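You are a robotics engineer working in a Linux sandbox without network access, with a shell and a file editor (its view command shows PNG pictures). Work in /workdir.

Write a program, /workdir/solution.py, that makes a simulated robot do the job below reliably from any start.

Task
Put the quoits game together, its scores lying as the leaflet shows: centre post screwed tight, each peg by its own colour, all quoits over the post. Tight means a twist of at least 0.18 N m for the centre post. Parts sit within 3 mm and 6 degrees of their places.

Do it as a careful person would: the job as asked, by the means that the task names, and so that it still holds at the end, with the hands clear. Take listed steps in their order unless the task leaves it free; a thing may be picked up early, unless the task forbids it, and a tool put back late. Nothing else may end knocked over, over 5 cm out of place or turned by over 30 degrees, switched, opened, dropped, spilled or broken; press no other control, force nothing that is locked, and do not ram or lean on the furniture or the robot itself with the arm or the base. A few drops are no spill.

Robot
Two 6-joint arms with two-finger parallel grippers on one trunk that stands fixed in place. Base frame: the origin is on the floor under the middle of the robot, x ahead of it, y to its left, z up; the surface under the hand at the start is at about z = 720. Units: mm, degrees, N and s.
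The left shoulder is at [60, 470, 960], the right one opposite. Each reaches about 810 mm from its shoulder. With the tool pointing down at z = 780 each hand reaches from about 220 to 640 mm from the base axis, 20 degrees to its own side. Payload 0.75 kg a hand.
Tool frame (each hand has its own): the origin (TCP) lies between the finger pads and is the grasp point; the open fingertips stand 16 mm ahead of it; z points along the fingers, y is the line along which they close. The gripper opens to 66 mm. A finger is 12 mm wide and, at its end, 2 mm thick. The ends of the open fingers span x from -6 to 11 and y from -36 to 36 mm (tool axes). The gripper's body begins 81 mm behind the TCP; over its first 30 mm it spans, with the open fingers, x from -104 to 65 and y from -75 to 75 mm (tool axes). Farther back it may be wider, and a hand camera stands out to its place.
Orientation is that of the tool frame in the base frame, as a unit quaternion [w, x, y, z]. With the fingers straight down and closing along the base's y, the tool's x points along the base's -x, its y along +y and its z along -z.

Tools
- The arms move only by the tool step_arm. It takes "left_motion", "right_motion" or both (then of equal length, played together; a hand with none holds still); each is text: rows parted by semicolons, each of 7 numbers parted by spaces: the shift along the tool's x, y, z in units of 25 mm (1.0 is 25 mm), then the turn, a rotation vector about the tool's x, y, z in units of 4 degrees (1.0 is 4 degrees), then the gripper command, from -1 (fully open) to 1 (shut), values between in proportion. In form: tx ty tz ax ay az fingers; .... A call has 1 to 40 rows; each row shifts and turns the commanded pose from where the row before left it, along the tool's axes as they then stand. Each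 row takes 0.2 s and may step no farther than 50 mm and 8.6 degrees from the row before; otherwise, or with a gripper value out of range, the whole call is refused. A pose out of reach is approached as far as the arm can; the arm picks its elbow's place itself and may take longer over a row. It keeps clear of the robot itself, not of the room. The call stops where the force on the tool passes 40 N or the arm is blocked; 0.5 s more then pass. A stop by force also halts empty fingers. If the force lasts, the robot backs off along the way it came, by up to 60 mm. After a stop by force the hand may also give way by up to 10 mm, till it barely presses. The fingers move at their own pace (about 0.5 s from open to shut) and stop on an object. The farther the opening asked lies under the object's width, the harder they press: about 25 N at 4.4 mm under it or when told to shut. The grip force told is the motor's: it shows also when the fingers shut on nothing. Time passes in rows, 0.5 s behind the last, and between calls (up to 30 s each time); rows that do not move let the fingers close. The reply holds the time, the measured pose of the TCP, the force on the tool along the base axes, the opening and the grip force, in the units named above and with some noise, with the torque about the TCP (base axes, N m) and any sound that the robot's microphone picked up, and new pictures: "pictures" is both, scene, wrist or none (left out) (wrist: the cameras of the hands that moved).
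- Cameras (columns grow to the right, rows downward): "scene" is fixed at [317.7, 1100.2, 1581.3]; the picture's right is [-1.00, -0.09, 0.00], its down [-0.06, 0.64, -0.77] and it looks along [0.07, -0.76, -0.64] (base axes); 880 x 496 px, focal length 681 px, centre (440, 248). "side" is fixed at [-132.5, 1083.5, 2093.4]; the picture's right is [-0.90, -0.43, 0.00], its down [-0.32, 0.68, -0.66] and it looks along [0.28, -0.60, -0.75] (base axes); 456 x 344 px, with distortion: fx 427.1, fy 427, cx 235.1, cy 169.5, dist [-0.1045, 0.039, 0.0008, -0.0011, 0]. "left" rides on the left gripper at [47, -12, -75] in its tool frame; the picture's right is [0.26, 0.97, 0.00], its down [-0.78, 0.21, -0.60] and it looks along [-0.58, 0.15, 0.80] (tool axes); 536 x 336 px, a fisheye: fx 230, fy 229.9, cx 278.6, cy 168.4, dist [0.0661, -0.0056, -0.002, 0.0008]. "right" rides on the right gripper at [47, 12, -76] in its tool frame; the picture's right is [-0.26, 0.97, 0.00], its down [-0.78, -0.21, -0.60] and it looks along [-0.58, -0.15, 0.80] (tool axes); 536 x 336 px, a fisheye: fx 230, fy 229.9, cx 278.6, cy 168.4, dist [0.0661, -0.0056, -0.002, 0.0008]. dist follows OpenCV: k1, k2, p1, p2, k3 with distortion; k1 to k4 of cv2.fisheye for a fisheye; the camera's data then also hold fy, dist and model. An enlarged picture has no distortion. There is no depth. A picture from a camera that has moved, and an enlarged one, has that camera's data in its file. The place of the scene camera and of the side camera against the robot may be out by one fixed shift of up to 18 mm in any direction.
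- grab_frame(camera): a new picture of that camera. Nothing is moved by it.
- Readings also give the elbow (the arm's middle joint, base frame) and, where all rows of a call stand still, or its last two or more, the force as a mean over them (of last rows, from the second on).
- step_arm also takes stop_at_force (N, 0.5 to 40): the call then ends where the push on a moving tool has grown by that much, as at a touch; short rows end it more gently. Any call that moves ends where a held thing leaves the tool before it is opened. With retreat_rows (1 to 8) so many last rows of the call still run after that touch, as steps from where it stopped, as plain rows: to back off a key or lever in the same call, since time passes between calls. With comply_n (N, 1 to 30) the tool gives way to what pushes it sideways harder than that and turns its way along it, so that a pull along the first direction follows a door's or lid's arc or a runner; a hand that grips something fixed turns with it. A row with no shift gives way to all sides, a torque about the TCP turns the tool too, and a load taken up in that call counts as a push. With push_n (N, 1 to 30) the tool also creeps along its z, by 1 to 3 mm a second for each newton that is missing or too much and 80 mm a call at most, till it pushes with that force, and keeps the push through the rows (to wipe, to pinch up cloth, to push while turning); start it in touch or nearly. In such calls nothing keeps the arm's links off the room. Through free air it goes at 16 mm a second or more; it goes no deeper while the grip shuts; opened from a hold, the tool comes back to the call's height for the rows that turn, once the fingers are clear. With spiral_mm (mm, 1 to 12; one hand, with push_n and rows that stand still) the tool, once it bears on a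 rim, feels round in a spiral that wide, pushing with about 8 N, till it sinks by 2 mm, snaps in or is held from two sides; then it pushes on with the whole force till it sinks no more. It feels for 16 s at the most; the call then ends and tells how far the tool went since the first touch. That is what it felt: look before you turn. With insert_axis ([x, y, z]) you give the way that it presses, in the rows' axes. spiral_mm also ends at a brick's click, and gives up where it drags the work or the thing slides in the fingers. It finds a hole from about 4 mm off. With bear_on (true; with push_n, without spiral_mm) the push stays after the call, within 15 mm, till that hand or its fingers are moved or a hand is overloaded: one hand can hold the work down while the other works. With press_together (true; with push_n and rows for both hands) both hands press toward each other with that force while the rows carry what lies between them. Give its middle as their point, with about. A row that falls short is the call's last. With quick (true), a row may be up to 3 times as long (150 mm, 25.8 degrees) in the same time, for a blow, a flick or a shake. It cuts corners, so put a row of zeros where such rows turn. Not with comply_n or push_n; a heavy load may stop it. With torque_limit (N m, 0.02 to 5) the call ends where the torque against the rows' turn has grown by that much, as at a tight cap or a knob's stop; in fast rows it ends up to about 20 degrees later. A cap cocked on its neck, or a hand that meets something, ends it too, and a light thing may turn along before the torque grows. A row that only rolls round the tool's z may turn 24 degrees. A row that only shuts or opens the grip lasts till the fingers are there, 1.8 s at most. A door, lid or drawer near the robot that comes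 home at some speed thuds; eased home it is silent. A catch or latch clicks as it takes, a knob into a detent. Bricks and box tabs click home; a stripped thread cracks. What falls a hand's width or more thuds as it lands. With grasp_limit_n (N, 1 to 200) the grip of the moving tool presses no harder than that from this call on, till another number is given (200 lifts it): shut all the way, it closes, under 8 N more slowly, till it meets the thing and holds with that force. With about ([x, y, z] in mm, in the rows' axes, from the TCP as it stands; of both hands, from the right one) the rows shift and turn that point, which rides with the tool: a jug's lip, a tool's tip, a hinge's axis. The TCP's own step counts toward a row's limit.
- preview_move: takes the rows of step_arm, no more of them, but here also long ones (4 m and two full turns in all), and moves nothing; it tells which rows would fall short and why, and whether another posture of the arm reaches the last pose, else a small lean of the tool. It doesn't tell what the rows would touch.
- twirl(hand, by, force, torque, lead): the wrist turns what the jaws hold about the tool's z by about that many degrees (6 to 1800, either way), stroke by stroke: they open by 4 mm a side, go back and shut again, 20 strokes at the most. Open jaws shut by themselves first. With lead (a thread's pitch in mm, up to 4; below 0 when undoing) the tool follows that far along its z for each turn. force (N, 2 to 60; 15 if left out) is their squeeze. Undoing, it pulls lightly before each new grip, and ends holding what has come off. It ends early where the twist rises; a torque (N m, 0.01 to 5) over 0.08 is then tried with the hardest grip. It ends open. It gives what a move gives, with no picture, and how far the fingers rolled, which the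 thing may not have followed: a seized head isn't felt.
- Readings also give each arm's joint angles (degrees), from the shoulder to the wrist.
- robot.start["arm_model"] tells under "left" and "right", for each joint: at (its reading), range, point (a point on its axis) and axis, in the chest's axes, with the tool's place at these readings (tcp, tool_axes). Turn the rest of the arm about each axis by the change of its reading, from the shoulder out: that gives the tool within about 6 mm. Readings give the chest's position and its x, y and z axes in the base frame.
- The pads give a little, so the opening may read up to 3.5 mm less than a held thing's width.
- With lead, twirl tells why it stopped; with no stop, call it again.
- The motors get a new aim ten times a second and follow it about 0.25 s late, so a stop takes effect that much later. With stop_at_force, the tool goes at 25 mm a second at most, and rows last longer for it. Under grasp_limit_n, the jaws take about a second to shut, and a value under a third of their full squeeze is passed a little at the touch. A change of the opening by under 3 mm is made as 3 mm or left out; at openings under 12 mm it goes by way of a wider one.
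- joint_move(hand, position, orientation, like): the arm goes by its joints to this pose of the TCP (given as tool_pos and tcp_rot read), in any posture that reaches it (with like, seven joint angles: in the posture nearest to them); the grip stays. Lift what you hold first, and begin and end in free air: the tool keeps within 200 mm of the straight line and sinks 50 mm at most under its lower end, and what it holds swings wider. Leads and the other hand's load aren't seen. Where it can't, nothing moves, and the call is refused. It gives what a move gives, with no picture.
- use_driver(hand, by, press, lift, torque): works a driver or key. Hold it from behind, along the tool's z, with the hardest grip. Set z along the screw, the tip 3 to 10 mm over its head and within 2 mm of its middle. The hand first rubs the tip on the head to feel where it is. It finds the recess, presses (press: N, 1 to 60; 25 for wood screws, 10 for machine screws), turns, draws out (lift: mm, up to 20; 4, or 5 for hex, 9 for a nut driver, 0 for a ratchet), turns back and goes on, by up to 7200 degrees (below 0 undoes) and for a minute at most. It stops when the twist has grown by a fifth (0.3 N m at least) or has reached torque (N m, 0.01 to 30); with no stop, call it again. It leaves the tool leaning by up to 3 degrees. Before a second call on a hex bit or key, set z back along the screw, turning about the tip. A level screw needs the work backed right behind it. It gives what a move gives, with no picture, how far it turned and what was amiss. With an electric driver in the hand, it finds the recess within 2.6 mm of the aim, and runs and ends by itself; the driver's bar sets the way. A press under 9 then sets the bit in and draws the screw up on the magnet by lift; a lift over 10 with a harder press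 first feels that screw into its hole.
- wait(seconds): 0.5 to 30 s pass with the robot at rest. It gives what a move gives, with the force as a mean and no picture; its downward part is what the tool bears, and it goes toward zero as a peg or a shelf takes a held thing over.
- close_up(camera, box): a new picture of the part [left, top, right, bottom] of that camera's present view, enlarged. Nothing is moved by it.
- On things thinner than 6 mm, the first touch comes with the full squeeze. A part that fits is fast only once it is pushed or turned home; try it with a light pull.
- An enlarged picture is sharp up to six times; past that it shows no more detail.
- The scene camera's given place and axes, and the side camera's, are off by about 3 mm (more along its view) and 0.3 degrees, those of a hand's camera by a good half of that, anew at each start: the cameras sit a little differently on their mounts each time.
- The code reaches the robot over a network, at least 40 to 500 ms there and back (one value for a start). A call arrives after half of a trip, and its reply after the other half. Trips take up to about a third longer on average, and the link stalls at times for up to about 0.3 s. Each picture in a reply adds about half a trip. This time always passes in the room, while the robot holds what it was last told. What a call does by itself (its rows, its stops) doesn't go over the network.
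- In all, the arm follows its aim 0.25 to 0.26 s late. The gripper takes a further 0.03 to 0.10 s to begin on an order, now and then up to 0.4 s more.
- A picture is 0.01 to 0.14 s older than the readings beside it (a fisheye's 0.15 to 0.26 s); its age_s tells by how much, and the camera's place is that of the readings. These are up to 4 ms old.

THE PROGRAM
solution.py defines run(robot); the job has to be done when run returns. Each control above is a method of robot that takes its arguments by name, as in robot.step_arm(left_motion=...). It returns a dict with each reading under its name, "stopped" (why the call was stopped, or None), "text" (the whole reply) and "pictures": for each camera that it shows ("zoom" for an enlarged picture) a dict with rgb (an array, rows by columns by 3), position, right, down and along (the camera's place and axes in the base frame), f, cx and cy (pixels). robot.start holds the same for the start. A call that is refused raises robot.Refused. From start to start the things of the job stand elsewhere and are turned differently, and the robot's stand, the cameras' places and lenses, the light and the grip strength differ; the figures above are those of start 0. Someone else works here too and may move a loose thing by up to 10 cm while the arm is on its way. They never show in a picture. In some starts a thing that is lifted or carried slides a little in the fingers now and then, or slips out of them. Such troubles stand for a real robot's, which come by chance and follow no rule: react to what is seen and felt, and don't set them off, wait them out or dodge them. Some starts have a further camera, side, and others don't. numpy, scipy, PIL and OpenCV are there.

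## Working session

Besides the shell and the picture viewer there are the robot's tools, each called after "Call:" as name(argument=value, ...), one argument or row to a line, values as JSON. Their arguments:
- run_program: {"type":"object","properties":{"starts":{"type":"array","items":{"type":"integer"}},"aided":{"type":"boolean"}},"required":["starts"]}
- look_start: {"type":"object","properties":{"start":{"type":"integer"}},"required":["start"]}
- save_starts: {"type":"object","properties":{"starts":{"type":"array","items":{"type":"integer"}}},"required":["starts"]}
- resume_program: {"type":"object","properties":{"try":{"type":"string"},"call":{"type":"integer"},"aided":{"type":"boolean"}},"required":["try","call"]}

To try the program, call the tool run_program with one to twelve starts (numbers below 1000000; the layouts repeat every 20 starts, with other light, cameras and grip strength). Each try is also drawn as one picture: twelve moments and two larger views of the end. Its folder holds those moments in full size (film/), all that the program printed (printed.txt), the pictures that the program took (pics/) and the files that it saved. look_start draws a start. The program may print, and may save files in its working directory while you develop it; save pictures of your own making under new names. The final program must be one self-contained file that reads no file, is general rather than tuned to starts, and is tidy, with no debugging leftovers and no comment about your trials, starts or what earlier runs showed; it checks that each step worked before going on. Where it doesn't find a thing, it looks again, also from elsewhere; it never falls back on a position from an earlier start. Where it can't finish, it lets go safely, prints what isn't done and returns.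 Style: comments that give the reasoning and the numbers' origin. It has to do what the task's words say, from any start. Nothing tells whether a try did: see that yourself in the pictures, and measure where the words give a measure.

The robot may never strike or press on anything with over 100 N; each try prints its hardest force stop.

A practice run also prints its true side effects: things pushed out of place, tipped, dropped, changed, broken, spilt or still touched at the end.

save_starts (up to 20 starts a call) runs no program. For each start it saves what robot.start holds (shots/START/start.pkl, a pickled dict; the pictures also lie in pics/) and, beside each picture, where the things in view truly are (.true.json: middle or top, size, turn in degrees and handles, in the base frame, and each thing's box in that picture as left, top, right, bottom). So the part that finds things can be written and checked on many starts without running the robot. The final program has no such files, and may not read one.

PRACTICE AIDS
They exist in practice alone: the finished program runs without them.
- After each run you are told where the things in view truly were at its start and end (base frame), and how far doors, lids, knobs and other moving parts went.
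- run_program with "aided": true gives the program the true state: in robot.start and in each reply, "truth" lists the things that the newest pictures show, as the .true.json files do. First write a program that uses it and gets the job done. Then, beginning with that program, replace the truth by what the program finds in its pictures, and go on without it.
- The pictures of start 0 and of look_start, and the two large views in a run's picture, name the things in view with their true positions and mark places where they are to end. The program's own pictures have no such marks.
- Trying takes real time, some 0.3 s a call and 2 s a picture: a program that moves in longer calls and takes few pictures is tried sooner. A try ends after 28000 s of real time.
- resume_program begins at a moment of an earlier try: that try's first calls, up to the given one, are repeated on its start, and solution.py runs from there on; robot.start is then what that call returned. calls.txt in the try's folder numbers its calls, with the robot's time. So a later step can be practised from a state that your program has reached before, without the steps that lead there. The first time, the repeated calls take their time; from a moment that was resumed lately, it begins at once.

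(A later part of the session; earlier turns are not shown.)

```bash
cd /workdir && cat parts/p3_vision*
```

```text
# ---------------------------------------------------------------------------------------------
# Reading a hand camera's picture.
# ---------------------------------------------------------------------------------------------

def ramp(value, zero, one):
    return np.clip((value - zero) / (one - zero), 0, 1)


def sample(image, pixels):
    """Bilinear look-up at any array of pixels; zero outside the picture."""
    flat = pixels.reshape(-1, 2).astype(np.float32)
    rows = len(flat) // 4096 + 1  # cv2.remap takes at most 32767 a side
    grid = np.resize(flat, (rows, min(len(flat) + 1, 4096), 2))
    values = cv2.remap(image, grid, None, cv2.INTER_LINEAR, borderMode=cv2.BORDER_CONSTANT)
    return values.reshape(-1, *image.shape[2:])[:len(flat)].reshape(pixels.shape[:-1] + image.shape[2:])


def blocked(eye, points, planes, margin):
    """Which sight lines from eye to the points pass through a convex solid grown by margin."""
    start = planes[:, :3] @ eye + planes[:, 3] - margin
    rate = (points - eye) @ planes[:, :3].T
    crossing = -start / np.where(abs(rate) < 1e-9, 1e-9, rate)
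    enter = np.where(rate < 0, crossing, 0).max(1)
    leave = np.where(rate >= 0, crossing, 1).min(1)
    return np.maximum(enter, 0) < np.minimum(leave, 1)


def camera_pose(data):
    u, _, v = np.linalg.svd(np.column_stack([data["right"], data["down"], data["along"]]))
    return pose(u @ v, data["position"])


# A shape's pose in the camera's frame, the picture's normal equations (H, g) for a twist of that
# pose, the number of edge samples in view, and the share of them that fit.
Fit = collections.namedtuple("Fit", "pose H g in_view quality")


class Picture:
    """One picture, with a map for each colour of the kit and a map of where it shows the room."""

    TABLE_TINT = np.array([-0.14, 0.08])  # log(R/G), log(B/G) of the table under neutral light

    def __init__(self, data):
        self.focal = np.array([data["f"], data.get("fy", data["f"])])
        self.centre = np.array([data["cx"], data["cy"]]) - 0.5
        self.fisheye = data["dist"] if data.get("model") == "fisheye" else None
        self.image = cv2.GaussianBlur(data["rgb"].astype(np.float32), (0, 0), 0.8)
        self.clear = np.ones(self.image.shape[:2], np.float32)

    def project(self, points):
        z = points[..., 2]
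        if self.fisheye is None:
            gain = 1 / np.maximum(z, 1e-3)
        else:
            r = np.hypot(points[..., 0], points[..., 1]) + 1e-9
            angle = np.arctan2(r, z)
            a2, k = np.minimum(angle ** 2, 2.0), self.fisheye
            gain = angle * (1 + a2 * (k[0] + a2 * (k[1] + a2 * (k[2] + a2 * k[3])))) / r
        return points[..., :2] * gain[..., None] * self.focal + self.centre

    def rays(self, pixels):
        flat = (pixels - self.centre) / self.focal
        if self.fisheye is None:
            return unit(np.concatenate([flat, np.ones_like(flat[..., :1])], -1))
        angles = np.linspace(0, 1.4, 200)
        radii = (self.project(np.column_stack([np.sin(angles), 0 * angles, np.cos(angles)]))[:, 0]
                 - self.centre[0]) / self.focal[0]
        angle = np.interp(np.linalg.norm(flat, axis=-1, keepdims=True), radii, angles)
        return np.concatenate([unit(flat) * np.sin(angle), np.cos(angle)], -1)

    def mask(self, tool, fingers):
        """Marks the fingers (tool: their frame in the camera's) and the lens's black rim."""
        height, width = self.clear.shape
        grid = np.stack(np.meshgrid(np.arange(1.5, width, 4), np.arange(1.5, height, 4)), -1)
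        rays = self.rays(grid).reshape(-1, 3)
        hidden = rays[:, 2] < np.cos(np.radians(62))
        for planes in fingers:
            hidden |= blocked(inv(tool)[:3, 3], apply(inv(tool), rays * 200), planes, 0.8)
        small = (~hidden).reshape(grid.shape[:2]).astype(np.float32)
        self.clear = cv2.erode(cv2.resize(small, (width, height)), np.ones((3, 3)), borderValue=0)

    def classify(self, tint):
        """Makes the colour maps and returns the table's tint, from which they all are counted:
        that takes out the camera's colour cast. The limits lie midway between the kit's colours."""
        logs = np.log(cv2.GaussianBlur(self.image, (0, 0), 0.7) + 6)
        chroma = logs[..., [0, 2]] - logs[..., [1]]
        light = self.image.max(2)
        some = chroma[::4, ::4][(self.clear[::4, ::4] > 0.9) & (light[::4, ::4] > 60)]
        for _ in range(5):
            near = some[np.linalg.norm(some - tint, axis=1) < 0.11]
            if len(near) > 300:
                tint = np.clip(np.median(near, axis=0), self.TABLE_TINT - 0.14, self.TABLE_TINT + 0.14)
        a, b = np.moveaxis(chroma - tint, 2, 0)
        glare, white = ramp(light, 215, 250), ramp(self.image.min(2), 215, 238)
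        warm = ramp(a - b + 0.24 * glare, 0.44, 0.60) * (1 - white)  # colours pale as they clip
        maps = {
            "table": ramp(np.hypot(a, b), 0.19, 0.11) * ramp(light, 35, 55) * (1 - white),
            "paper": np.maximum(ramp(a - b, 0.12, 0.22) * ramp(a - b, 0.62, 0.5) * ramp(light, 85, 115), white),
            "wood": warm * ramp(a + 0.1 * glare, 0.05, 0.15) * ramp(a, 0.75, 0.6) * ramp(b, -0.95, -0.75),
            "post": warm * ramp(a, 0.40, 0.50) * ramp(a, 1.0, 0.85) * ramp(b, -0.9, -0.75),
            "red": ramp(a, 0.60, 0.76),
            "blue": ramp(b - a, 0.22, 0.36),
            "green": ramp(a, -0.1, -0.22) * ramp(b, -0.2, -0.35),
            "yellow": ramp(b + 0.6 * a, -0.42, -0.54) * ramp(a, -0.1, 0.05),
        }
        self.maps = [maps[kind].astype(np.float32) for kind in KINDS[:-2]]
        self.grey = self.image.mean(2) + 4
        return tint

    def contrast(self, kind, inside, outside):
        """How well pairs of pixels show an edge of that kind between them, from 0 to 1."""
        if kind < len(self.maps):
            return sample(self.maps[kind], inside) * (1 - sample(self.maps[kind], outside))
        ratio = (sample(self.grey, inside) + 1) / (sample(self.grey, outside) + 1)
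        return ramp(ratio, 1.04, 1.16) if KINDS[kind] == "lighter" else ramp(ratio, 0.85, 0.65)

    def agreement(self, shape, M, moves, gap):
        """How well the shape at M (in the camera's frame), shifted by each of the moves, lies on
        its colours, tested gap mm to both sides of its edges. Each colour counts alike, so that
        the labels tell the bars' ends apart. Hidden edges count as a quarter."""
        points, _, across, _, kinds = shape.edges(inv(M)[:3, 3])
        total, groups = np.zeros(len(moves)), [k for k in set(kinds) if k < len(self.maps)]
        for kind in groups:
            chosen = np.flatnonzero(kinds == kind)
            chosen = chosen[::len(chosen) // 40 + 1]
            inside, outside = (self.project(apply(M, points[chosen] + d * across[chosen]) + moves[:, None])
                               for d in (gap, -gap))
            known = sample(self.clear, inside) * sample(self.clear, outside)
            total += (known * self.contrast(kind, inside, outside) + (1 - known) * 0.25).mean(1)
        return total / max(len(groups), 1)

    def trace(self, shape, M, reach, visible):
        """Seeks each edge of the shape at M up to reach pixels to its sides. Returns the kinds of
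        the samples in view and, for those found: point, pixel, normal in the picture and kind."""
        points, along, across, twins, kinds = shape.edges(inv(M)[:3, 3])
        pixels = self.project(apply(M, points))
        tangent = unit(self.project(apply(M, points + 0.3 * along)) - pixels)
        normal = tangent[:, ::-1] * (1, -1)
        normal *= np.sign(((self.project(apply(M, points + 0.3 * across)) - pixels) * normal).sum(1))[:, None]
        apart = abs(((self.project(apply(M, points + twins)) - pixels) * normal).sum(1))
        keep = np.flatnonzero(((apart == 0) | (apart > 3.5)) & visible(points, pixels))
        keep = keep[np.unique(pixels[keep] // 2, axis=0, return_index=True)[1]]  # closer ones tell nothing new
        if not len(keep):
            return kinds[keep], points[keep], pixels[keep], normal[keep], kinds[keep]
        points, pixels, tangent, normal, kinds = (v[keep] for v in (points, pixels, tangent, normal, kinds))
        steps = np.arange(-reach - 1, reach + 1.01, 0.5)
        across_edge = pixels[:, None] + steps[:, None] * normal[:, None]
        profile = sum(sample(self.image, across_edge + d * tangent[:, None]) for d in (-1, 0, 1)) / 3
        slope = np.linalg.norm(profile[:, 2:] - profile[:, :-2], axis=2)
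        before, here, after = slope[:, :-2], slope[:, 1:-1], slope[:, 2:]
        merit = here * (here >= before) * (here > after) * (here > 5) * np.exp(-0.5 * (steps[2:-2] / (reach + 1)) ** 2)
        for kind in set(kinds):  # 2.5 px from an edge even a soft lens shows the true colour
            rows = kinds == kind
            at, side = across_edge[rows, 2:-2], 2.5 * normal[rows, None]
            # Gloss can wash out a paint's colour, so there any edge will do for want of a better.
            least = 0.2 if KINDS[kind] in COLOURS + ("post",) else 0.0
            merit[rows] *= np.maximum(ramp(self.contrast(kind, at + side, at - side), 0.2, 0.6), least)
        best = np.arange(len(merit)), merit.argmax(1)
        bend = np.minimum(before[best] - 2 * here[best] + after[best], -1e-6)
        offset = steps[2:-2][best[1]] + 0.25 * (before[best] - after[best]) / bend
        found = merit[best] > 0
        return kinds, points[found], (pixels + offset[:, None] * normal)[found], normal[found], kinds[found]

    def fit(self, shape, M, spread, visible, reaches):
        """Refines the pose M, known with the covariance spread, on the picture's edges.

        Each kind of edge may be displaced as a whole (blur and glare do that). A sample is taken
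        to be good to 0.5 px, several times its noise, as neighbours share their errors."""
        guess, bias, n = M, np.zeros(len(KINDS)), len(KINDS)
        prior = np.zeros((6 + n, 6 + n))
        prior[:6, :6], prior[6:, 6:] = np.linalg.inv(spread), np.eye(n) / 0.35 ** 2
        nudges = [twist(0.01 * e) for e in np.eye(6)]
        for reach in reaches:
            in_view, points, pixels, normal, kinds = self.trace(shape, M, reach, visible)
            if len(points) < 12:
                return Fit(M, None, None, len(in_view), 0.0)
            rough = shape.roughness * self.focal[0] / np.linalg.norm(apply(M, points), axis=1)
            for limit in reach / np.array([2.0, 3.0, 4.0]):
                base, *moved = [((self.project(apply(T, points)) - pixels) * normal).sum(1)
                                for T in [M] + [M @ nudge for nudge in nudges]]
                J = np.column_stack([(m - base) / 0.01 for m in moved] + [np.eye(n)[kinds]])
                miss = base + bias[kinds]
                weight = 1 / (1 + miss ** 2 / (limit ** 2 + rough ** 2)) ** 2 / (0.5 ** 2 + rough ** 2)
                H, g = J.T @ (J * weight[:, None]), J.T @ (weight * miss)
                step = -np.linalg.solve(H + prior, g + prior @ np.concatenate([untwist(inv(guess) @ M), bias]))
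                M, bias = M @ twist(step[:6]), bias + step[6:]
        g = g + H @ step
        mix = H[:6, 6:] @ np.linalg.inv(H[6:, 6:] + prior[6:, 6:])
        # Labels and holes get an equal say: a bar shifted along itself still fits its long edges.
        # Creases show only in some light and get none.
        due, met = np.bincount(in_view, minlength=n), np.bincount(kinds[abs(miss) < 0.9 + rough], minlength=n)
        say = np.minimum(due, 24) * (np.arange(n) != KINDS.index("lighter"))
        return Fit(M, H[:6, :6] - mix @ H[6:, :6], g[:6] - mix @ (g[6:] + prior[6:, 6:] @ bias),
                   len(in_view), say @ (met / np.maximum(due, 1)) / max(say.sum(), 1))

    def blobs(self, kind, least=12):
        """Rays to the middles of the patches of one colour, the largest first."""
        patches = ((self.maps[KINDS.index(kind)] * self.clear) > 0.5).astype(np.uint8)
        patches = cv2.morphologyEx(patches, cv2.MORPH_OPEN, np.ones((3, 3)))
        _, _, stats, middles = cv2.connectedComponentsWithStats(patches)
        order = [i for i in np.argsort(-stats[:, cv2.CC_STAT_AREA]) if i and stats[i, cv2.CC_STAT_AREA] >= least]
        return self.rays(middles[order])
```

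```bash
cd /workdir && cat parts/p4_world* parts/p5_arm*
```

```text
# ---------------------------------------------------------------------------------------------
# What is where. The joint readings are off by degrees and the parts fit within a millimetre, so
# one Kalman filter estimates the arms' errors, the cameras' mounts and all things' poses from the
# hand cameras' pictures. Hand and target are then known relative to each other.
# ---------------------------------------------------------------------------------------------

TABLE_HEIGHT = 720.0
# Standard deviations (x, y, z, then turns about them) of a pose ...
ANYWHERE = (40, 40, 0.3, 0.2, 0.2, 20)        # ... that lies flat on the table
FALLEN = (40, 40, 10, 10, 10, 20)             # ... that fell, perhaps onto something
NUDGED = (3, 3, 0.3, 0.2, 0.2, 2)             # ... that was just set down or worked on
IN_HAND = (1.5, 0.4, 1.5, 1.0, 3.0, 1.0)      # ... in the fingers, which fix y and the turns about x and z
PICTURE_FLOOR = (0.15, 0.15, 0.2, 0.1, 0.1, 0.06)  # ... from the best picture, as shapes are inexact
GATE = 45.0  # chi-square, 6 degrees of freedom: beyond this a thing is taken to have moved
# Share of its edges that must fit to confirm a thing where it is expected, and to find it
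# elsewhere. A wrong match (a peg on a label, a bar slid along itself) gets up to three quarters.
CONFIRMED, FOUND = 0.6, 0.82


class Filter:
    def __init__(self):
        self.x, self.P = np.zeros(0), np.zeros((0, 0))

    def claim(self, sigmas):
        """Adds unknowns and returns their slice."""
        slot = slice(len(self.x), len(self.x) + len(sigmas))
        self.x, self.P = np.pad(self.x, (0, len(sigmas))), np.pad(self.P, (0, len(sigmas)))
        self.P[slot, slot] = np.diag(np.square(sigmas))
        return slot

    def carry(self, slot, J):
        """The slot's new errors are J times all the old errors."""
        F = np.eye(len(self.x))
        F[slot] = J
        self.P = F @ self.P @ F.T

    def update(self, measure, noise):
        """Iterated update; measure() gives a residual and its Jacobian. False if it fails the gate."""
        before = self.x
        for _ in range(3):
            residual, A = measure()
            innovation = A @ (self.x - before) - residual
            weights = np.linalg.inv(A @ self.P @ A.T + noise)
            gain = self.P @ A.T @ weights
            self.x = before + gain @ innovation
        if innovation @ weights @ innovation > GATE:
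            self.x = before
            return False
        keep = np.eye(len(before)) - gain @ A
        self.P = keep @ self.P @ keep.T + gain @ noise @ gain.T
        return True


class Frame:
    """A pose relative to a parent frame, with six unknowns of the filter for its error."""

    name, misses = "table", 0

    def __init__(self, kalman, parent, local, sigmas):
        self.kalman, self.parent, self.nominal, self.slot = kalman, parent, local, kalman.claim(sigmas)

    @property
    def local(self):
        return self.nominal @ twist(self.kalman.x[self.slot])

    @property
    def pose(self):
        return self.parent.pose @ self.local if self.parent else self.local

    def jacobian(self):
        """The twist of this frame for each of the filter's unknowns."""
        J = adjoint(inv(self.local)) @ self.parent.jacobian() if self.parent else np.zeros((6, len(self.kalman.x)))
        J[:, self.slot] += np.eye(6)
        return J

    def seen_from(self, other):
        """This frame's pose in the other, and the Jacobian of that."""
        M = inv(other.pose) @ self.pose
        return M, self.jacobian() - adjoint(inv(M)) @ other.jacobian()


class Tool:
    """A hand's true tool frame: the read joint angles, plus fixed offsets, plus a part that
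    changes with posture (sag, play in the gears) and is forgotten over about 40 degrees."""

    OFFSETS = np.array([2.0, 1.5, 1.5, 3.0, 3.0, 5.0])
    WANDER = np.array([0.12, 0.15, 0.15, 0.3, 0.25, 0.3])

    def __init__(self, kalman, kinematics, read):
        self.kalman, self.kinematics, self.q = kalman, kinematics, kinematics.inverse(read)
        self.offsets, self.wander = kalman.claim(self.OFFSETS), kalman.claim(self.WANDER)

    @property
    def error(self):
        return self.kalman.x[self.offsets] + self.kalman.x[self.wander]

    @property
    def pose(self):
        return self.kinematics.forward(self.q + self.error)

    def jacobian(self):
        back, J = inv(self.pose), np.zeros((6, len(self.kalman.x)))
        columns = [untwist(back @ self.kinematics.forward(self.q + self.error + 0.01 * e)) / 0.01 for e in np.eye(6)]
        J[:, self.offsets] = J[:, self.wander] = np.transpose(columns)
        return J

    def moved(self, read):
        q = self.kinematics.inverse(read)
        kept = np.exp(-np.linalg.norm(q - self.q) / 40)
        self.q, kalman = q, self.kalman
        kalman.x[self.wander] *= kept
        kalman.carry(self.wander, kept * np.eye(len(kalman.x))[self.wander])
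        kalman.P[self.wander, self.wander] += np.diag((1 - kept ** 2) * self.WANDER ** 2)

    def strained(self):
        """Pressing takes up the play in the gears, which the readings don't show."""
        self.kalman.P[self.wander, self.wander] += np.diag(4 * self.WANDER ** 2)


class Thing(Frame):
    """stances are the poses in which it can rest on the table, at x = y = 0."""

    def __init__(self, kalman, name, shape, stances):
        super().__init__(kalman, None, np.eye(4), np.zeros(6))
        self.name, self.shape, self.stances = name, shape, stances
        self.wooden = KINDS.index("wood") in shape.samples[:, 18]
        self.seen = None     # the last view that showed it
        self.misses = 0      # pictures in a row that should have shown it here and didn't
        self.fallen = False

    @property
    def known(self):
        return self.parent is not None

    @property
    def missing(self):
        return not self.known or self.misses > 0

    @property
    def whereabouts(self):
        return FALLEN if self.fallen else ANYWHERE

    def lineage(self):
        return [self] + (self.parent.lineage() if isinstance(self.parent, Thing) else [])

    def upright(self):
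        return self.shape.round and self.pose[2, 2] > 0.7

    def rivals(self):
        """Other poses that may be the true one where the expected one fits poorly: slid and
        swung between the fingertips, or for a lying pin the other way round."""
        if isinstance(self.parent, Tool):
            pivot = shift(*PAD)
            return [pivot @ pose(ry(swing), (x, 0, z)) @ inv(pivot) @ self.local for swing in range(-24, 25, 6)
                    for x, z in ((0, 0), (0, 6), (0, -6), (0, 12), (6, 0), (-6, 0))]
        return [self.reversed(self.local)] if self.shape.round and abs(self.pose[2, 2]) < 0.5 else []

    def reversed(self, local):
        middle = shift(*self.shape.marks[0][1])
        return local @ middle @ pose(rx(180)) @ inv(middle)

    def resting(self):
        """The stance nearest to how it lies now."""
        return max(self.stances, key=lambda stance: stance[2, :3] @ self.pose[2, :3])

    def levelled(self, T):
        """The pose T, turned so that it lies level or stands plumb."""
        axis = T[:3, 2]
        lying = self.shape.round and abs(axis[2]) < 0.7
        return pose(turn_onto(axis, axis * (1, 1, 0) if lying else UP) @ T[:3, :3], T[:3, 3])

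    def spread(self, sigmas, local):
        """Covariance of a twist of the pose local, from deviations along its parent's axes."""
        held = isinstance(self.parent, Tool)  # then it turns about the TCP, else about itself
        A = adjoint(inv(local) if held else pose(local[:3, :3].T)) * sigmas
        A[5] *= not self.shape.round
        return A @ A.T + 1e-6 * np.eye(6)

    def put(self, parent, local, sigmas):
        self.parent, self.nominal, self.misses = parent, local, 0
        self.kalman.x[self.slot] = 0
        self.kalman.carry(self.slot, 0)
        self.loosen(sigmas)

    def loosen(self, sigmas):
        self.kalman.P[self.slot, self.slot] += self.spread(sigmas, self.local)


class View:
    """A picture, the frame of the camera that took it, and the things that may hide others."""

    def __init__(self, picture, camera, things):
        self.picture, self.camera, self.things = picture, camera, things

    def visibility(self, thing, M):
        """A test for points of a thing that is at about M: in the open, and hidden by no other?"""
        T, eye = self.camera.pose @ M, self.camera.pose[:3, 3]
        others = []
        for other in self.things:
            if other.known and other is not thing and not other.misses:
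                # What is mounted on the thing goes wherever the thing is tried.
                place = T @ inv(thing.pose) @ other.pose if thing in other.lineage() else other.pose
                others.append((inv(place), other))

        def visible(points, pixels):
            shown = sample(self.picture.clear, pixels) > 0.9
            ends = apply(T, points)
            for back, other in others:
                # An edge is not hidden by what it rests on, but wood doesn't show before wood.
                beyond, shape = 150 if thing.wooden and other.wooden else -5, other.shape
                start, stop = apply(back, eye), apply(back, ends + beyond * unit(ends - eye))
                near = np.linalg.norm(np.cross(unit(stop - start), shape.middle - start), axis=1) < shape.size + 2
                rows = np.flatnonzero(shown & near)
                for planes in shape.solids if len(rows) else ():
                    shown[rows] &= ~blocked(start, stop[rows], planes, 1.2)
            return shown
        return visible

    def reach(self, thing, M, spread):
        """Pixels by which spread lets the thing's edges stray (3 sigma)."""
        stray = np.sqrt(np.trace(spread[:3, :3]) + np.trace(spread[3:, 3:]) * np.radians(thing.shape.size) ** 2)
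        return 2 + 3 * stray * self.picture.focal[0] / np.linalg.norm(apply(M, thing.shape.middle))

    def fit(self, thing, M, spread):
        reaches = [r for r in (12, 7, 4) if r < 1.4 * self.reach(thing, M, spread)] + [2.5, 2]
        return self.picture.fit(thing.shape, M, spread, self.visibility(thing, M), reaches)


class World:
    def __init__(self):
        self.kalman = kalman = Filter()
        self.table = Frame(kalman, None, shift(z=TABLE_HEIGHT), (0, 0, 2, 0.05, 0.05, 0))
        flat = [np.eye(4)]
        self.lower = Thing(kalman, "lower bar", bar_shape(True, ("red", "blue")), flat)
        self.upper = Thing(kalman, "upper bar", bar_shape(False, ("yellow", "green")), flat)
        self.post = Thing(kalman, "centre post", post_shape(), [pose(ry(90), POST_RADIUS * UP)])
        self.pegs = [Thing(kalman, c + " peg", peg_shape(c), [shift(z=RACK_FLOOR)]) for c in COLOURS]
        self.quoits = [Thing(kalman, "quoit %d" % n, ring_shape(), [shift(z=ROPE_RADIUS)]) for n in (1, 2, 3)]
        self.rack = Thing(kalman, "rack", rack_shape(), flat)
        self.leaflet = Thing(kalman, "leaflet", leaflet_shape(), flat)
        self.kit = [self.lower, self.upper, *self.pegs, self.post, *self.quoits]
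        self.things = self.kit + [self.rack, self.leaflet]

    def absorb(self, frame, camera, fit):
        """Updates the filter with a fitted pose of the frame."""
        strength, axes = np.linalg.eigh(fit.H)
        root, axes = np.sqrt(strength[strength > 1e-4]), axes[:, strength > 1e-4]
        L = root[:, None] * axes.T

        def measure():
            M, J = frame.seen_from(camera)
            return L @ untwist(inv(fit.pose) @ M) + axes.T @ fit.g / root, L @ J
        return self.kalman.update(measure, np.eye(len(L)) + (L * np.square(PICTURE_FLOOR)) @ L.T)

    def track(self, thing, view):
        """Refines a thing that is where it should be. True if so, False if it plainly isn't there,
        None if the picture doesn't show enough of that place."""
        M, J = thing.seen_from(view.camera)
        sight = apply(thing.pose, thing.shape.middle) - view.camera.pose[:3, 3]
        if np.linalg.norm(sight) > 150 and unit(sight)[2] > -0.45:  # far off and seen edge-on
            return None
        spread = J @ self.kalman.P @ J.T + np.diag(np.square(NUDGED)) / 25
        vague = thing.parent is self.table and view.reach(thing, M, spread) > 14
        fit = view.fit(thing, M, spread)
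        if fit.in_view < 24:
            return None
        if fit.quality < 0.92:
            fits = [view.fit(thing, M @ inv(thing.local) @ rival, spread + thing.spread(IN_HAND, rival))
                    for rival in thing.rivals()]
            best = max([fit] + [other for other in fits if other.in_view > 0.6 * fit.in_view], key=lambda f: f.quality)
            if best.quality > max(FOUND, fit.quality + 0.06):
                held = isinstance(thing.parent, Tool)
                sigmas = 2 * np.array(IN_HAND) if held else thing.whereabouts
                return self.relocate(thing, thing.parent, thing.local @ inv(M) @ best.pose, sigmas, view, best)
        if fit.quality > (FOUND if vague else CONFIRMED) and self.absorb(thing, view.camera, fit):
            return True
        return False if fit.in_view > 45 or (fit.in_view > 30 and fit.quality < 0.45) else None

    def relocate(self, thing, parent, local, sigmas, view, fit):
        """Forgets where the thing was and takes it to be where it was fitted, if that can be."""
        before = thing.parent, thing.nominal, thing.misses, self.kalman.x.copy(), self.kalman.P.copy()
        thing.put(parent, local, sigmas)
        if self.absorb(thing, view.camera, fit):
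            return True
        thing.parent, thing.nominal, thing.misses, self.kalman.x, self.kalman.P = before
        return False

    def guesses(self, thing, view):
        """Resting poses, in the table's frame, that put the thing on patches of its colours."""
        picture, eye = view.picture, inv(self.table.pose) @ view.camera.pose
        grid = np.array(list(itertools.product((-6, 0, 6), (-6, 0, 6), (0,))))
        scored = []
        for (kind, mark), stance in itertools.product(thing.shape.marks, thing.stances):
            upright = thing.shape.round and stance[2, 2] > 0.9
            moves = np.vstack([grid, 2 * grid, grid / 2]) if upright else grid
            for ray in picture.blobs(kind)[:12 if upright else 4] @ eye[:3, :3].T:
                if ray[2] > -0.4:  # flatter than 24 degrees: too far off for a fit
                    continue
                spot = eye[:3, 3] + ray * (apply(stance, mark)[2] - eye[2, 3]) / ray[2]
                around = spot + [rz(angle)[:, 0] * 65 for angle in range(0, 360, 15)]
                table, paper = (sample(picture.maps[KINDS.index(k)], picture.project(apply(inv(eye), around))).sum()
                                for k in ("table", "paper"))
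                if paper > 2 * table:  # a drawing on the leaflet
                    continue
                tries, gap = [], np.clip(np.linalg.norm(spot - eye[:3, 3]) / 65, 4, 6)  # 3.5 px
                for yaw in [0] if upright else range(0, 360, 12 if thing.shape.round else 4):
< truncated lines 307-373 >
...s the leaflet, which faces the robot from behind the kit: first on a coarse grid,
        then on finer ones. views holds pairs of a picture and its camera's pose."""
        best, spans = np.array([640.0, 100.0, 0.0]), np.array([240.0, 420.0, 24.0])
        for step in (12.0, 4.0, 1.5):
            xs, ys, yaws = (np.arange(-span, span + 1e-6, size) + middle for middle, span, size
                            in zip(best, spans, (step, step, step / 3)))
            spots, middle = np.array(list(itertools.product(xs, ys, [0]))), np.array([*best[:2], 0])
            scores = np.array([sum(picture.agreement(self.leaflet.shape, inv(eye) @ self.table.pose @ pose(rz(yaw), middle),
                                                     (spots - middle) @ eye[:3, :3], step + 2) for picture, eye in views)
                               for yaw in yaws])
            turn, spot = np.unravel_index(scores.argmax(), scores.shape)
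            best, spans = np.array([*spots[spot, :2], yaws[turn]]), 1.5 * np.array([step, step, step / 3])
        self.leaflet.put(self.table, pose(rz(best[2]), (*best[:2], 0)), NUDGED)
        return scores.max() / len(views)

    def clearance(self, points, ignore=()):
        """Least distance of the points from the known things, counted up to 60 mm."""
        least = 60.0
        for thing in self.things:
            if thing.known and thing not in ignore:
                near = apply(inv(thing.pose), points)
                near = near[np.linalg.norm(near - thing.shape.middle, axis=1) < thing.shape.size + least]
                for planes in thing.shape.solids if len(near) else ():
                    least = min(least, (near @ planes[:, :3].T + planes[:, 3]).max(1).min())
        return least
# ---------------------------------------------------------------------------------------------
# One arm: moving it to true poses, gripping, and looking with its camera.
# ---------------------------------------------------------------------------------------------

class Setback(Exception):
    """A step did not go as planned; look again and start it anew."""


class Arm:
    PLATFORM_X, PLATFORM_Z = 184.0, 860.0  # the controller keeps the gripper out of this corner
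    COLUMN = 125.0                         # and this far from the axis of the arm's own base
    # Each joint is a spring with friction; both were read off its lag behind the command.
    STIFFNESS = np.array([0.75, 4.6, 4.0, 0.18, 0.65, 0.18])  # N m for each degree
    FRICTION = np.array([0.3, 0.55, 0.35, 0.2, 0.1, 0.25])    # degrees by which it trails

    def __init__(self, robot, world, hand):
        start = robot.start
        self.robot, self.world, self.hand = robot, world, hand
        self.kinematics = Kinematics(start["arm_model"][hand], np.array(start["chest position"]))
        self.command = self.read_pose(start)
        self.sag = np.zeros(6)         # commanded less read joint angles, were there no friction
        self.opening = self.width = FULL_OPENING  # as ordered, and as read
        self.grip = None               # the hold that the fingers have, or were last told to take
        self.tint, self.parked = Picture.TABLE_TINT, False
        self.mount = inv(self.command) @ camera_pose(start["pictures"][hand])
        self.tool = Tool(world.kalman, self.kinematics, self.command)
        self.camera = Frame(world.kalman, self.tool, self.mount, (2.5, 2.5, 2.5, 0.2, 0.2, 0.2))
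        self.fingers = Frame(world.kalman, self.tool, np.eye(4), np.zeros(6))

    def read_pose(self, reply):
        return pose(Rotation.from_quat(np.roll(reply[self.hand + "_tcp_rot"], -1)).as_matrix(),
                    reply[self.hand + "_tool_pos"])

    @property
    def pose(self):
        return self.tool.pose

    @property
    def held(self):
        return next((thing for thing in self.world.kit if thing.parent is self.tool), None)

    def holds(self, thing):
        """The pads give, so the opening reads up to 3.5 mm less than the thing is wide."""
        return -5.5 < self.width - thing.shape.girth < 3

    # Looking

    def find_fingers(self, data):
        """The camera sits a few mm off its nominal mount; the fingertips in its picture tell how."""
        picture = Picture(data)
        picture.classify(self.tint)
        M, J = self.fingers.seen_from(self.camera)
        fit = picture.fit(gripper_shape(round(self.width)), M, J @ self.world.kalman.P @ J.T + 0.01 * np.eye(6),
                          lambda points, _: np.ones(len(points), bool), (9, 4, 2, 2))
        return fit.quality > 0.7 and self.world.absorb(self.fingers, self.camera, fit)

    def look(self, data=None):
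        data = data or self.robot.grab_frame(camera=self.hand)["pictures"][self.hand]
        self.tool.moved(camera_pose(data) @ inv(self.mount))
        picture = Picture(data)
        picture.mask(inv(self.camera.local), gripper_shape(round(self.width)).solids[:4])
        self.tint = picture.classify(self.tint)
        view = View(picture, self.camera, self.world.things)
        self.world.take_in(view)
        return view

    # Calls to the robot

    def note(self, reply):
        self.reply, self.width, self.parked = reply, reply[self.hand + "_width"], False
        self.tool.moved(self.read_pose(reply))
        return reply

    def play(self, path, **options):
        """Runs commanded joint angles as rows. Returns why the robot stopped early, or None."""
        grip = 1 - 2 * self.opening / FULL_OPENING
        for first in range(0, len(path), 40):
            poses = [self.command] + [self.kinematics.forward(q) for q in path[first:first + 40]]
            rows = [(*untwist(inv(A) @ B) / np.repeat([25, 4], 3), grip) for A, B in zip(poses, poses[1:])]
            motion = "; ".join(" ".join("%.6f" % v for v in row) for row in rows)
            try:
                reply = self.note(self.robot.step_arm(**{self.hand + "_motion": motion}, **options))
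            except self.robot.Refused as why:
                raise Setback("a move was refused: %s" % why) from None
            # After a stop the controller starts anew from where the tool is.
            self.command = self.read_pose(reply) if reply["stopped"] else poses[-1]
            if reply["stopped"]:
                return reply["stopped"]
        return None

    def run(self, path):
        """A move through free air. The joints that moved in its last rows show their sag."""
        stopped = self.play(path)
        if stopped:
            raise Setback("the %s arm stopped: %s" % (self.hand, stopped))
        if self.held and not self.holds(self.held):
            raise Setback("the %s slipped out" % self.held.name)
        went = path[-1] - path[max(0, len(path) - 6)]
        sag = self.aim - self.tool.q - np.sign(went) * self.FRICTION
        self.sag = np.where(abs(went) > 2 * self.FRICTION + 0.3, sag, np.clip(self.sag, *(self.aim - self.tool.q + np.outer((-1, 1), self.FRICTION))))

    @property
    def aim(self):
        return self.kinematics.inverse(self.command)

    def set_fingers(self, opening):
        self.opening = opening
        self.play([self.aim] * 4)

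    def release(self):
        self.set_fingers(self.grip.opening)
        self.grip = None

    # Paths, as lists of true joint angles

    def joints(self, T):
        return self.kinematics.inverse(T, spare=4.0)

    @staticmethod
    def rows(A, B, stride):
        """Rows needed from A to B: stride mm each, and turns well within the 8.6 degrees allowed."""
        return max(distance(A, B) / stride, np.linalg.norm(rotvec(A[:3, :3].T @ B[:3, :3])) / 7)

    def line(self, A, B, stride):
        n, move = int(self.rows(A, B, stride)) + 1, untwist(inv(A) @ B)
        return [self.joints(A @ twist(move * k / n)) for k in range(1, n + 1)]

    def arc(self, a, b, stride):
        """Straight in joint space, which keeps off the joints' limits."""
        poses = [self.kinematics.forward(q) for q in np.linspace(a, b, 9)]
        n = int(8 * max(self.rows(A, B, stride) for A, B in zip(poses, poses[1:]))) + 1
        return list(np.linspace(a, b, n + 1)[1:])

    def commands(self, path, way=0.0):
        """What to command for true joint angles, with each joint going that way (-1 to 1)."""
        return [q - self.tool.error + self.sag + way * self.FRICTION for q in path]

    def cloud(self, opening, load=None):
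        """Points on the gripper and on its load (a thing and its pose), in the tool frame."""
        points = gripper_shape(round(opening)).cloud
        return np.vstack([points, apply(load[1], load[0].shape.cloud)]) if load else points

    def in_range(self, T, reserve=8.0):
        return 170 < np.linalg.norm(self.kinematics.wrist(T)) < self.kinematics.stretch - reserve

    def reaches(self, T, reserve=8.0):
        """Can the arm take this pose, with some mm and degrees in reserve for corrections?"""
        k = self.kinematics
        if not self.in_range(T, reserve):
            return False
        q = k.inverse(T) - self.tool.error
        spare = reserve * np.array([1, 0.3, 1, 1, 1, 1])  # a degree at the shoulder is 10 mm at the tool
        if (q < k.low + spare).any() or (q > k.high - spare).any() or q[4] < 15:  # a straight wrist is singular
            return False
        return self.off_body(q, reserve / 2)

    def off_body(self, read, margin):
        points = apply(self.kinematics.forward(read), gripper_shape(FULL_OPENING).cloud)
        return not (((points[:, 0] < self.PLATFORM_X + margin) & (points[:, 2] < self.PLATFORM_Z + margin)).any()
                    or np.linalg.norm((points - self.kinematics.shoulder)[:, :2], axis=1).min() < self.COLUMN + margin)

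    def room(self, path, points):
        """Least clearance along a path, from the things, the table and the platform."""
        least, table = 60.0, self.world.table.pose[2, 3]
        for q in path:
            read = q - self.tool.error
            if not (self.off_body(read, 0) and (self.kinematics.low < read).all() and (read < self.kinematics.high).all()):
                return -1.0
            there = apply(self.kinematics.forward(q), points)
            least = min(least, there[:, 2].min() - table, self.world.clearance(there, [self.held]))
        return least

    def travel(self, goal, opening=None):
        """Goes up, across and down to the goal, as low as leaves 25 mm of room on the way across."""
        held, start = self.held, self.pose
        points = self.cloud(max(self.width, opening or 0), held and (held, held.local))
        routes = []
        for height in (0, 840, 880, 920, 960, 1000, 1050):
            A, B = (shift(z=max(0, height - T[2, 3])) @ T for T in (start, goal))
            rise, fall = self.line(start, A, 20), self.line(B, goal, 20)
            a, b = self.joints(A), self.joints(B)
            # The TCP goes straight, or else the arm folds in on the way to get round the leaflet.
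            straight = [self.joints(pose(self.kinematics.forward(a + s * (b - a))[:3, :3], (A + s * (B - A))[:3, 3]))
                        for s in (1 / 3, 2 / 3)]
            for via in (straight, [], [(a + b) / 2 + (0, -25, 30, 0, 0, 0)]):
                corners = [a, *via, b]
                across = [q for one, other in zip(corners, corners[1:]) for q in self.arc(one, other, 32)]
                room = self.room([a] + across, points)
                routes.append((room, rise, across, fall))
                if room > 25:
                    break
            if room > 25:
                break
        room, rise, across, fall = max(routes, key=lambda route: route[0])
        if room < 5:
            raise Setback("no clear way for the %s arm" % self.hand)
        opening = self.opening if opening is None else opening
        if opening != self.opening:
            self.run(self.commands(rise))
            self.opening, rise = opening, []
        # A repeated row at each corner lets the arm, which trails by a row, get there.
        self.run(self.commands(rise + rise[-1:] + across + across[-1:] + fall + fall[-1:]))

    def error(self, goal, point):
        """How far the tool is from the goal: mm at a point of the tool frame, and degrees."""
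        T = self.pose
        return apply(goal, point) - apply(T, point), rotvec(goal[:3, :3] @ T[:3, :3].T)

    def settle(self, goal, point, tolerance):
        """Brings the tool to goal(), looking anew each time. Every joint arrives going the way it
        will go in the descent that follows, so that its friction is already taken up. The joints
        stick and slip by about 0.1 degree, so the approach is repeated, with the mean sag so far,
        till one lands well."""
        sags = []
        for attempt in range(9):
            T = goal()
            offset, turn = self.error(T, point)
            allowed = tolerance * (1 + attempt / 8)
            if sags and np.linalg.norm(offset * (1, 1, 0.3)) < allowed and np.linalg.norm(turn) < 0.3 + allowed / 2:
                break
            if np.linalg.norm(offset) > 30 or np.linalg.norm(turn) > 12:
                raise Setback("the target is no longer under the hand")
            way = np.where(self.joints(shift(z=-20) @ T) > self.joints(T) - 0.01, 1.0, -1.0)
            aim, back = self.commands([self.joints(T)], way)[0], way * (2 * self.FRICTION + 0.9)
            self.run(self.arc(self.aim, aim - back, 20) + [aim - back * (k / 6) ** 2 for k in range(6, -1, -1)] + [aim])
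            sags.append(aim - self.tool.q - way * self.FRICTION)
            self.sag = np.mean(sags, axis=0)
            self.look()

    def slide(self, goals, stride=8.0):
        """Short straight moves through the goals. A joint that hardly has to turn is left at ease."""
        commands = []
        for A, B in zip([self.pose] + goals, goals):
            path = self.line(A, B, stride)
            commands += self.commands(path + path[-1:], np.clip((path[-1] - self.joints(A)) / 0.4, -1, 1))
        self.run(commands)

    def lift(self, height, stride=10.0):
        self.slide([shift(z=height) @ self.pose], stride)

    def press(self, force, point):
        """Leans straight down on a point of the tool frame: each joint is commanded as far ahead
        of where it stands as it gives under that force. No force takes the load off again."""
        heights = [apply(self.kinematics.forward(self.tool.q + self.tool.error + 0.01 * e), point)[2] for e in np.eye(6)]
        levers = (apply(self.pose, point)[2] - np.array(heights)) / np.radians(0.01) / 1000
        self.play(list(np.linspace(self.aim, self.tool.q + self.sag + force * levers / self.STIFFNESS, 6)[1:]))
        self.tool.strained()

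    def roll(self, angle, pace, **options):
        """Turns the last joint alone to that angle, pace degrees a row."""
        goal = np.append(self.aim[:5], angle)
        return self.play(list(np.linspace(self.aim, goal, int(abs(angle - self.aim[5]) / pace) + 2)[1:]) + [goal], **options)
```

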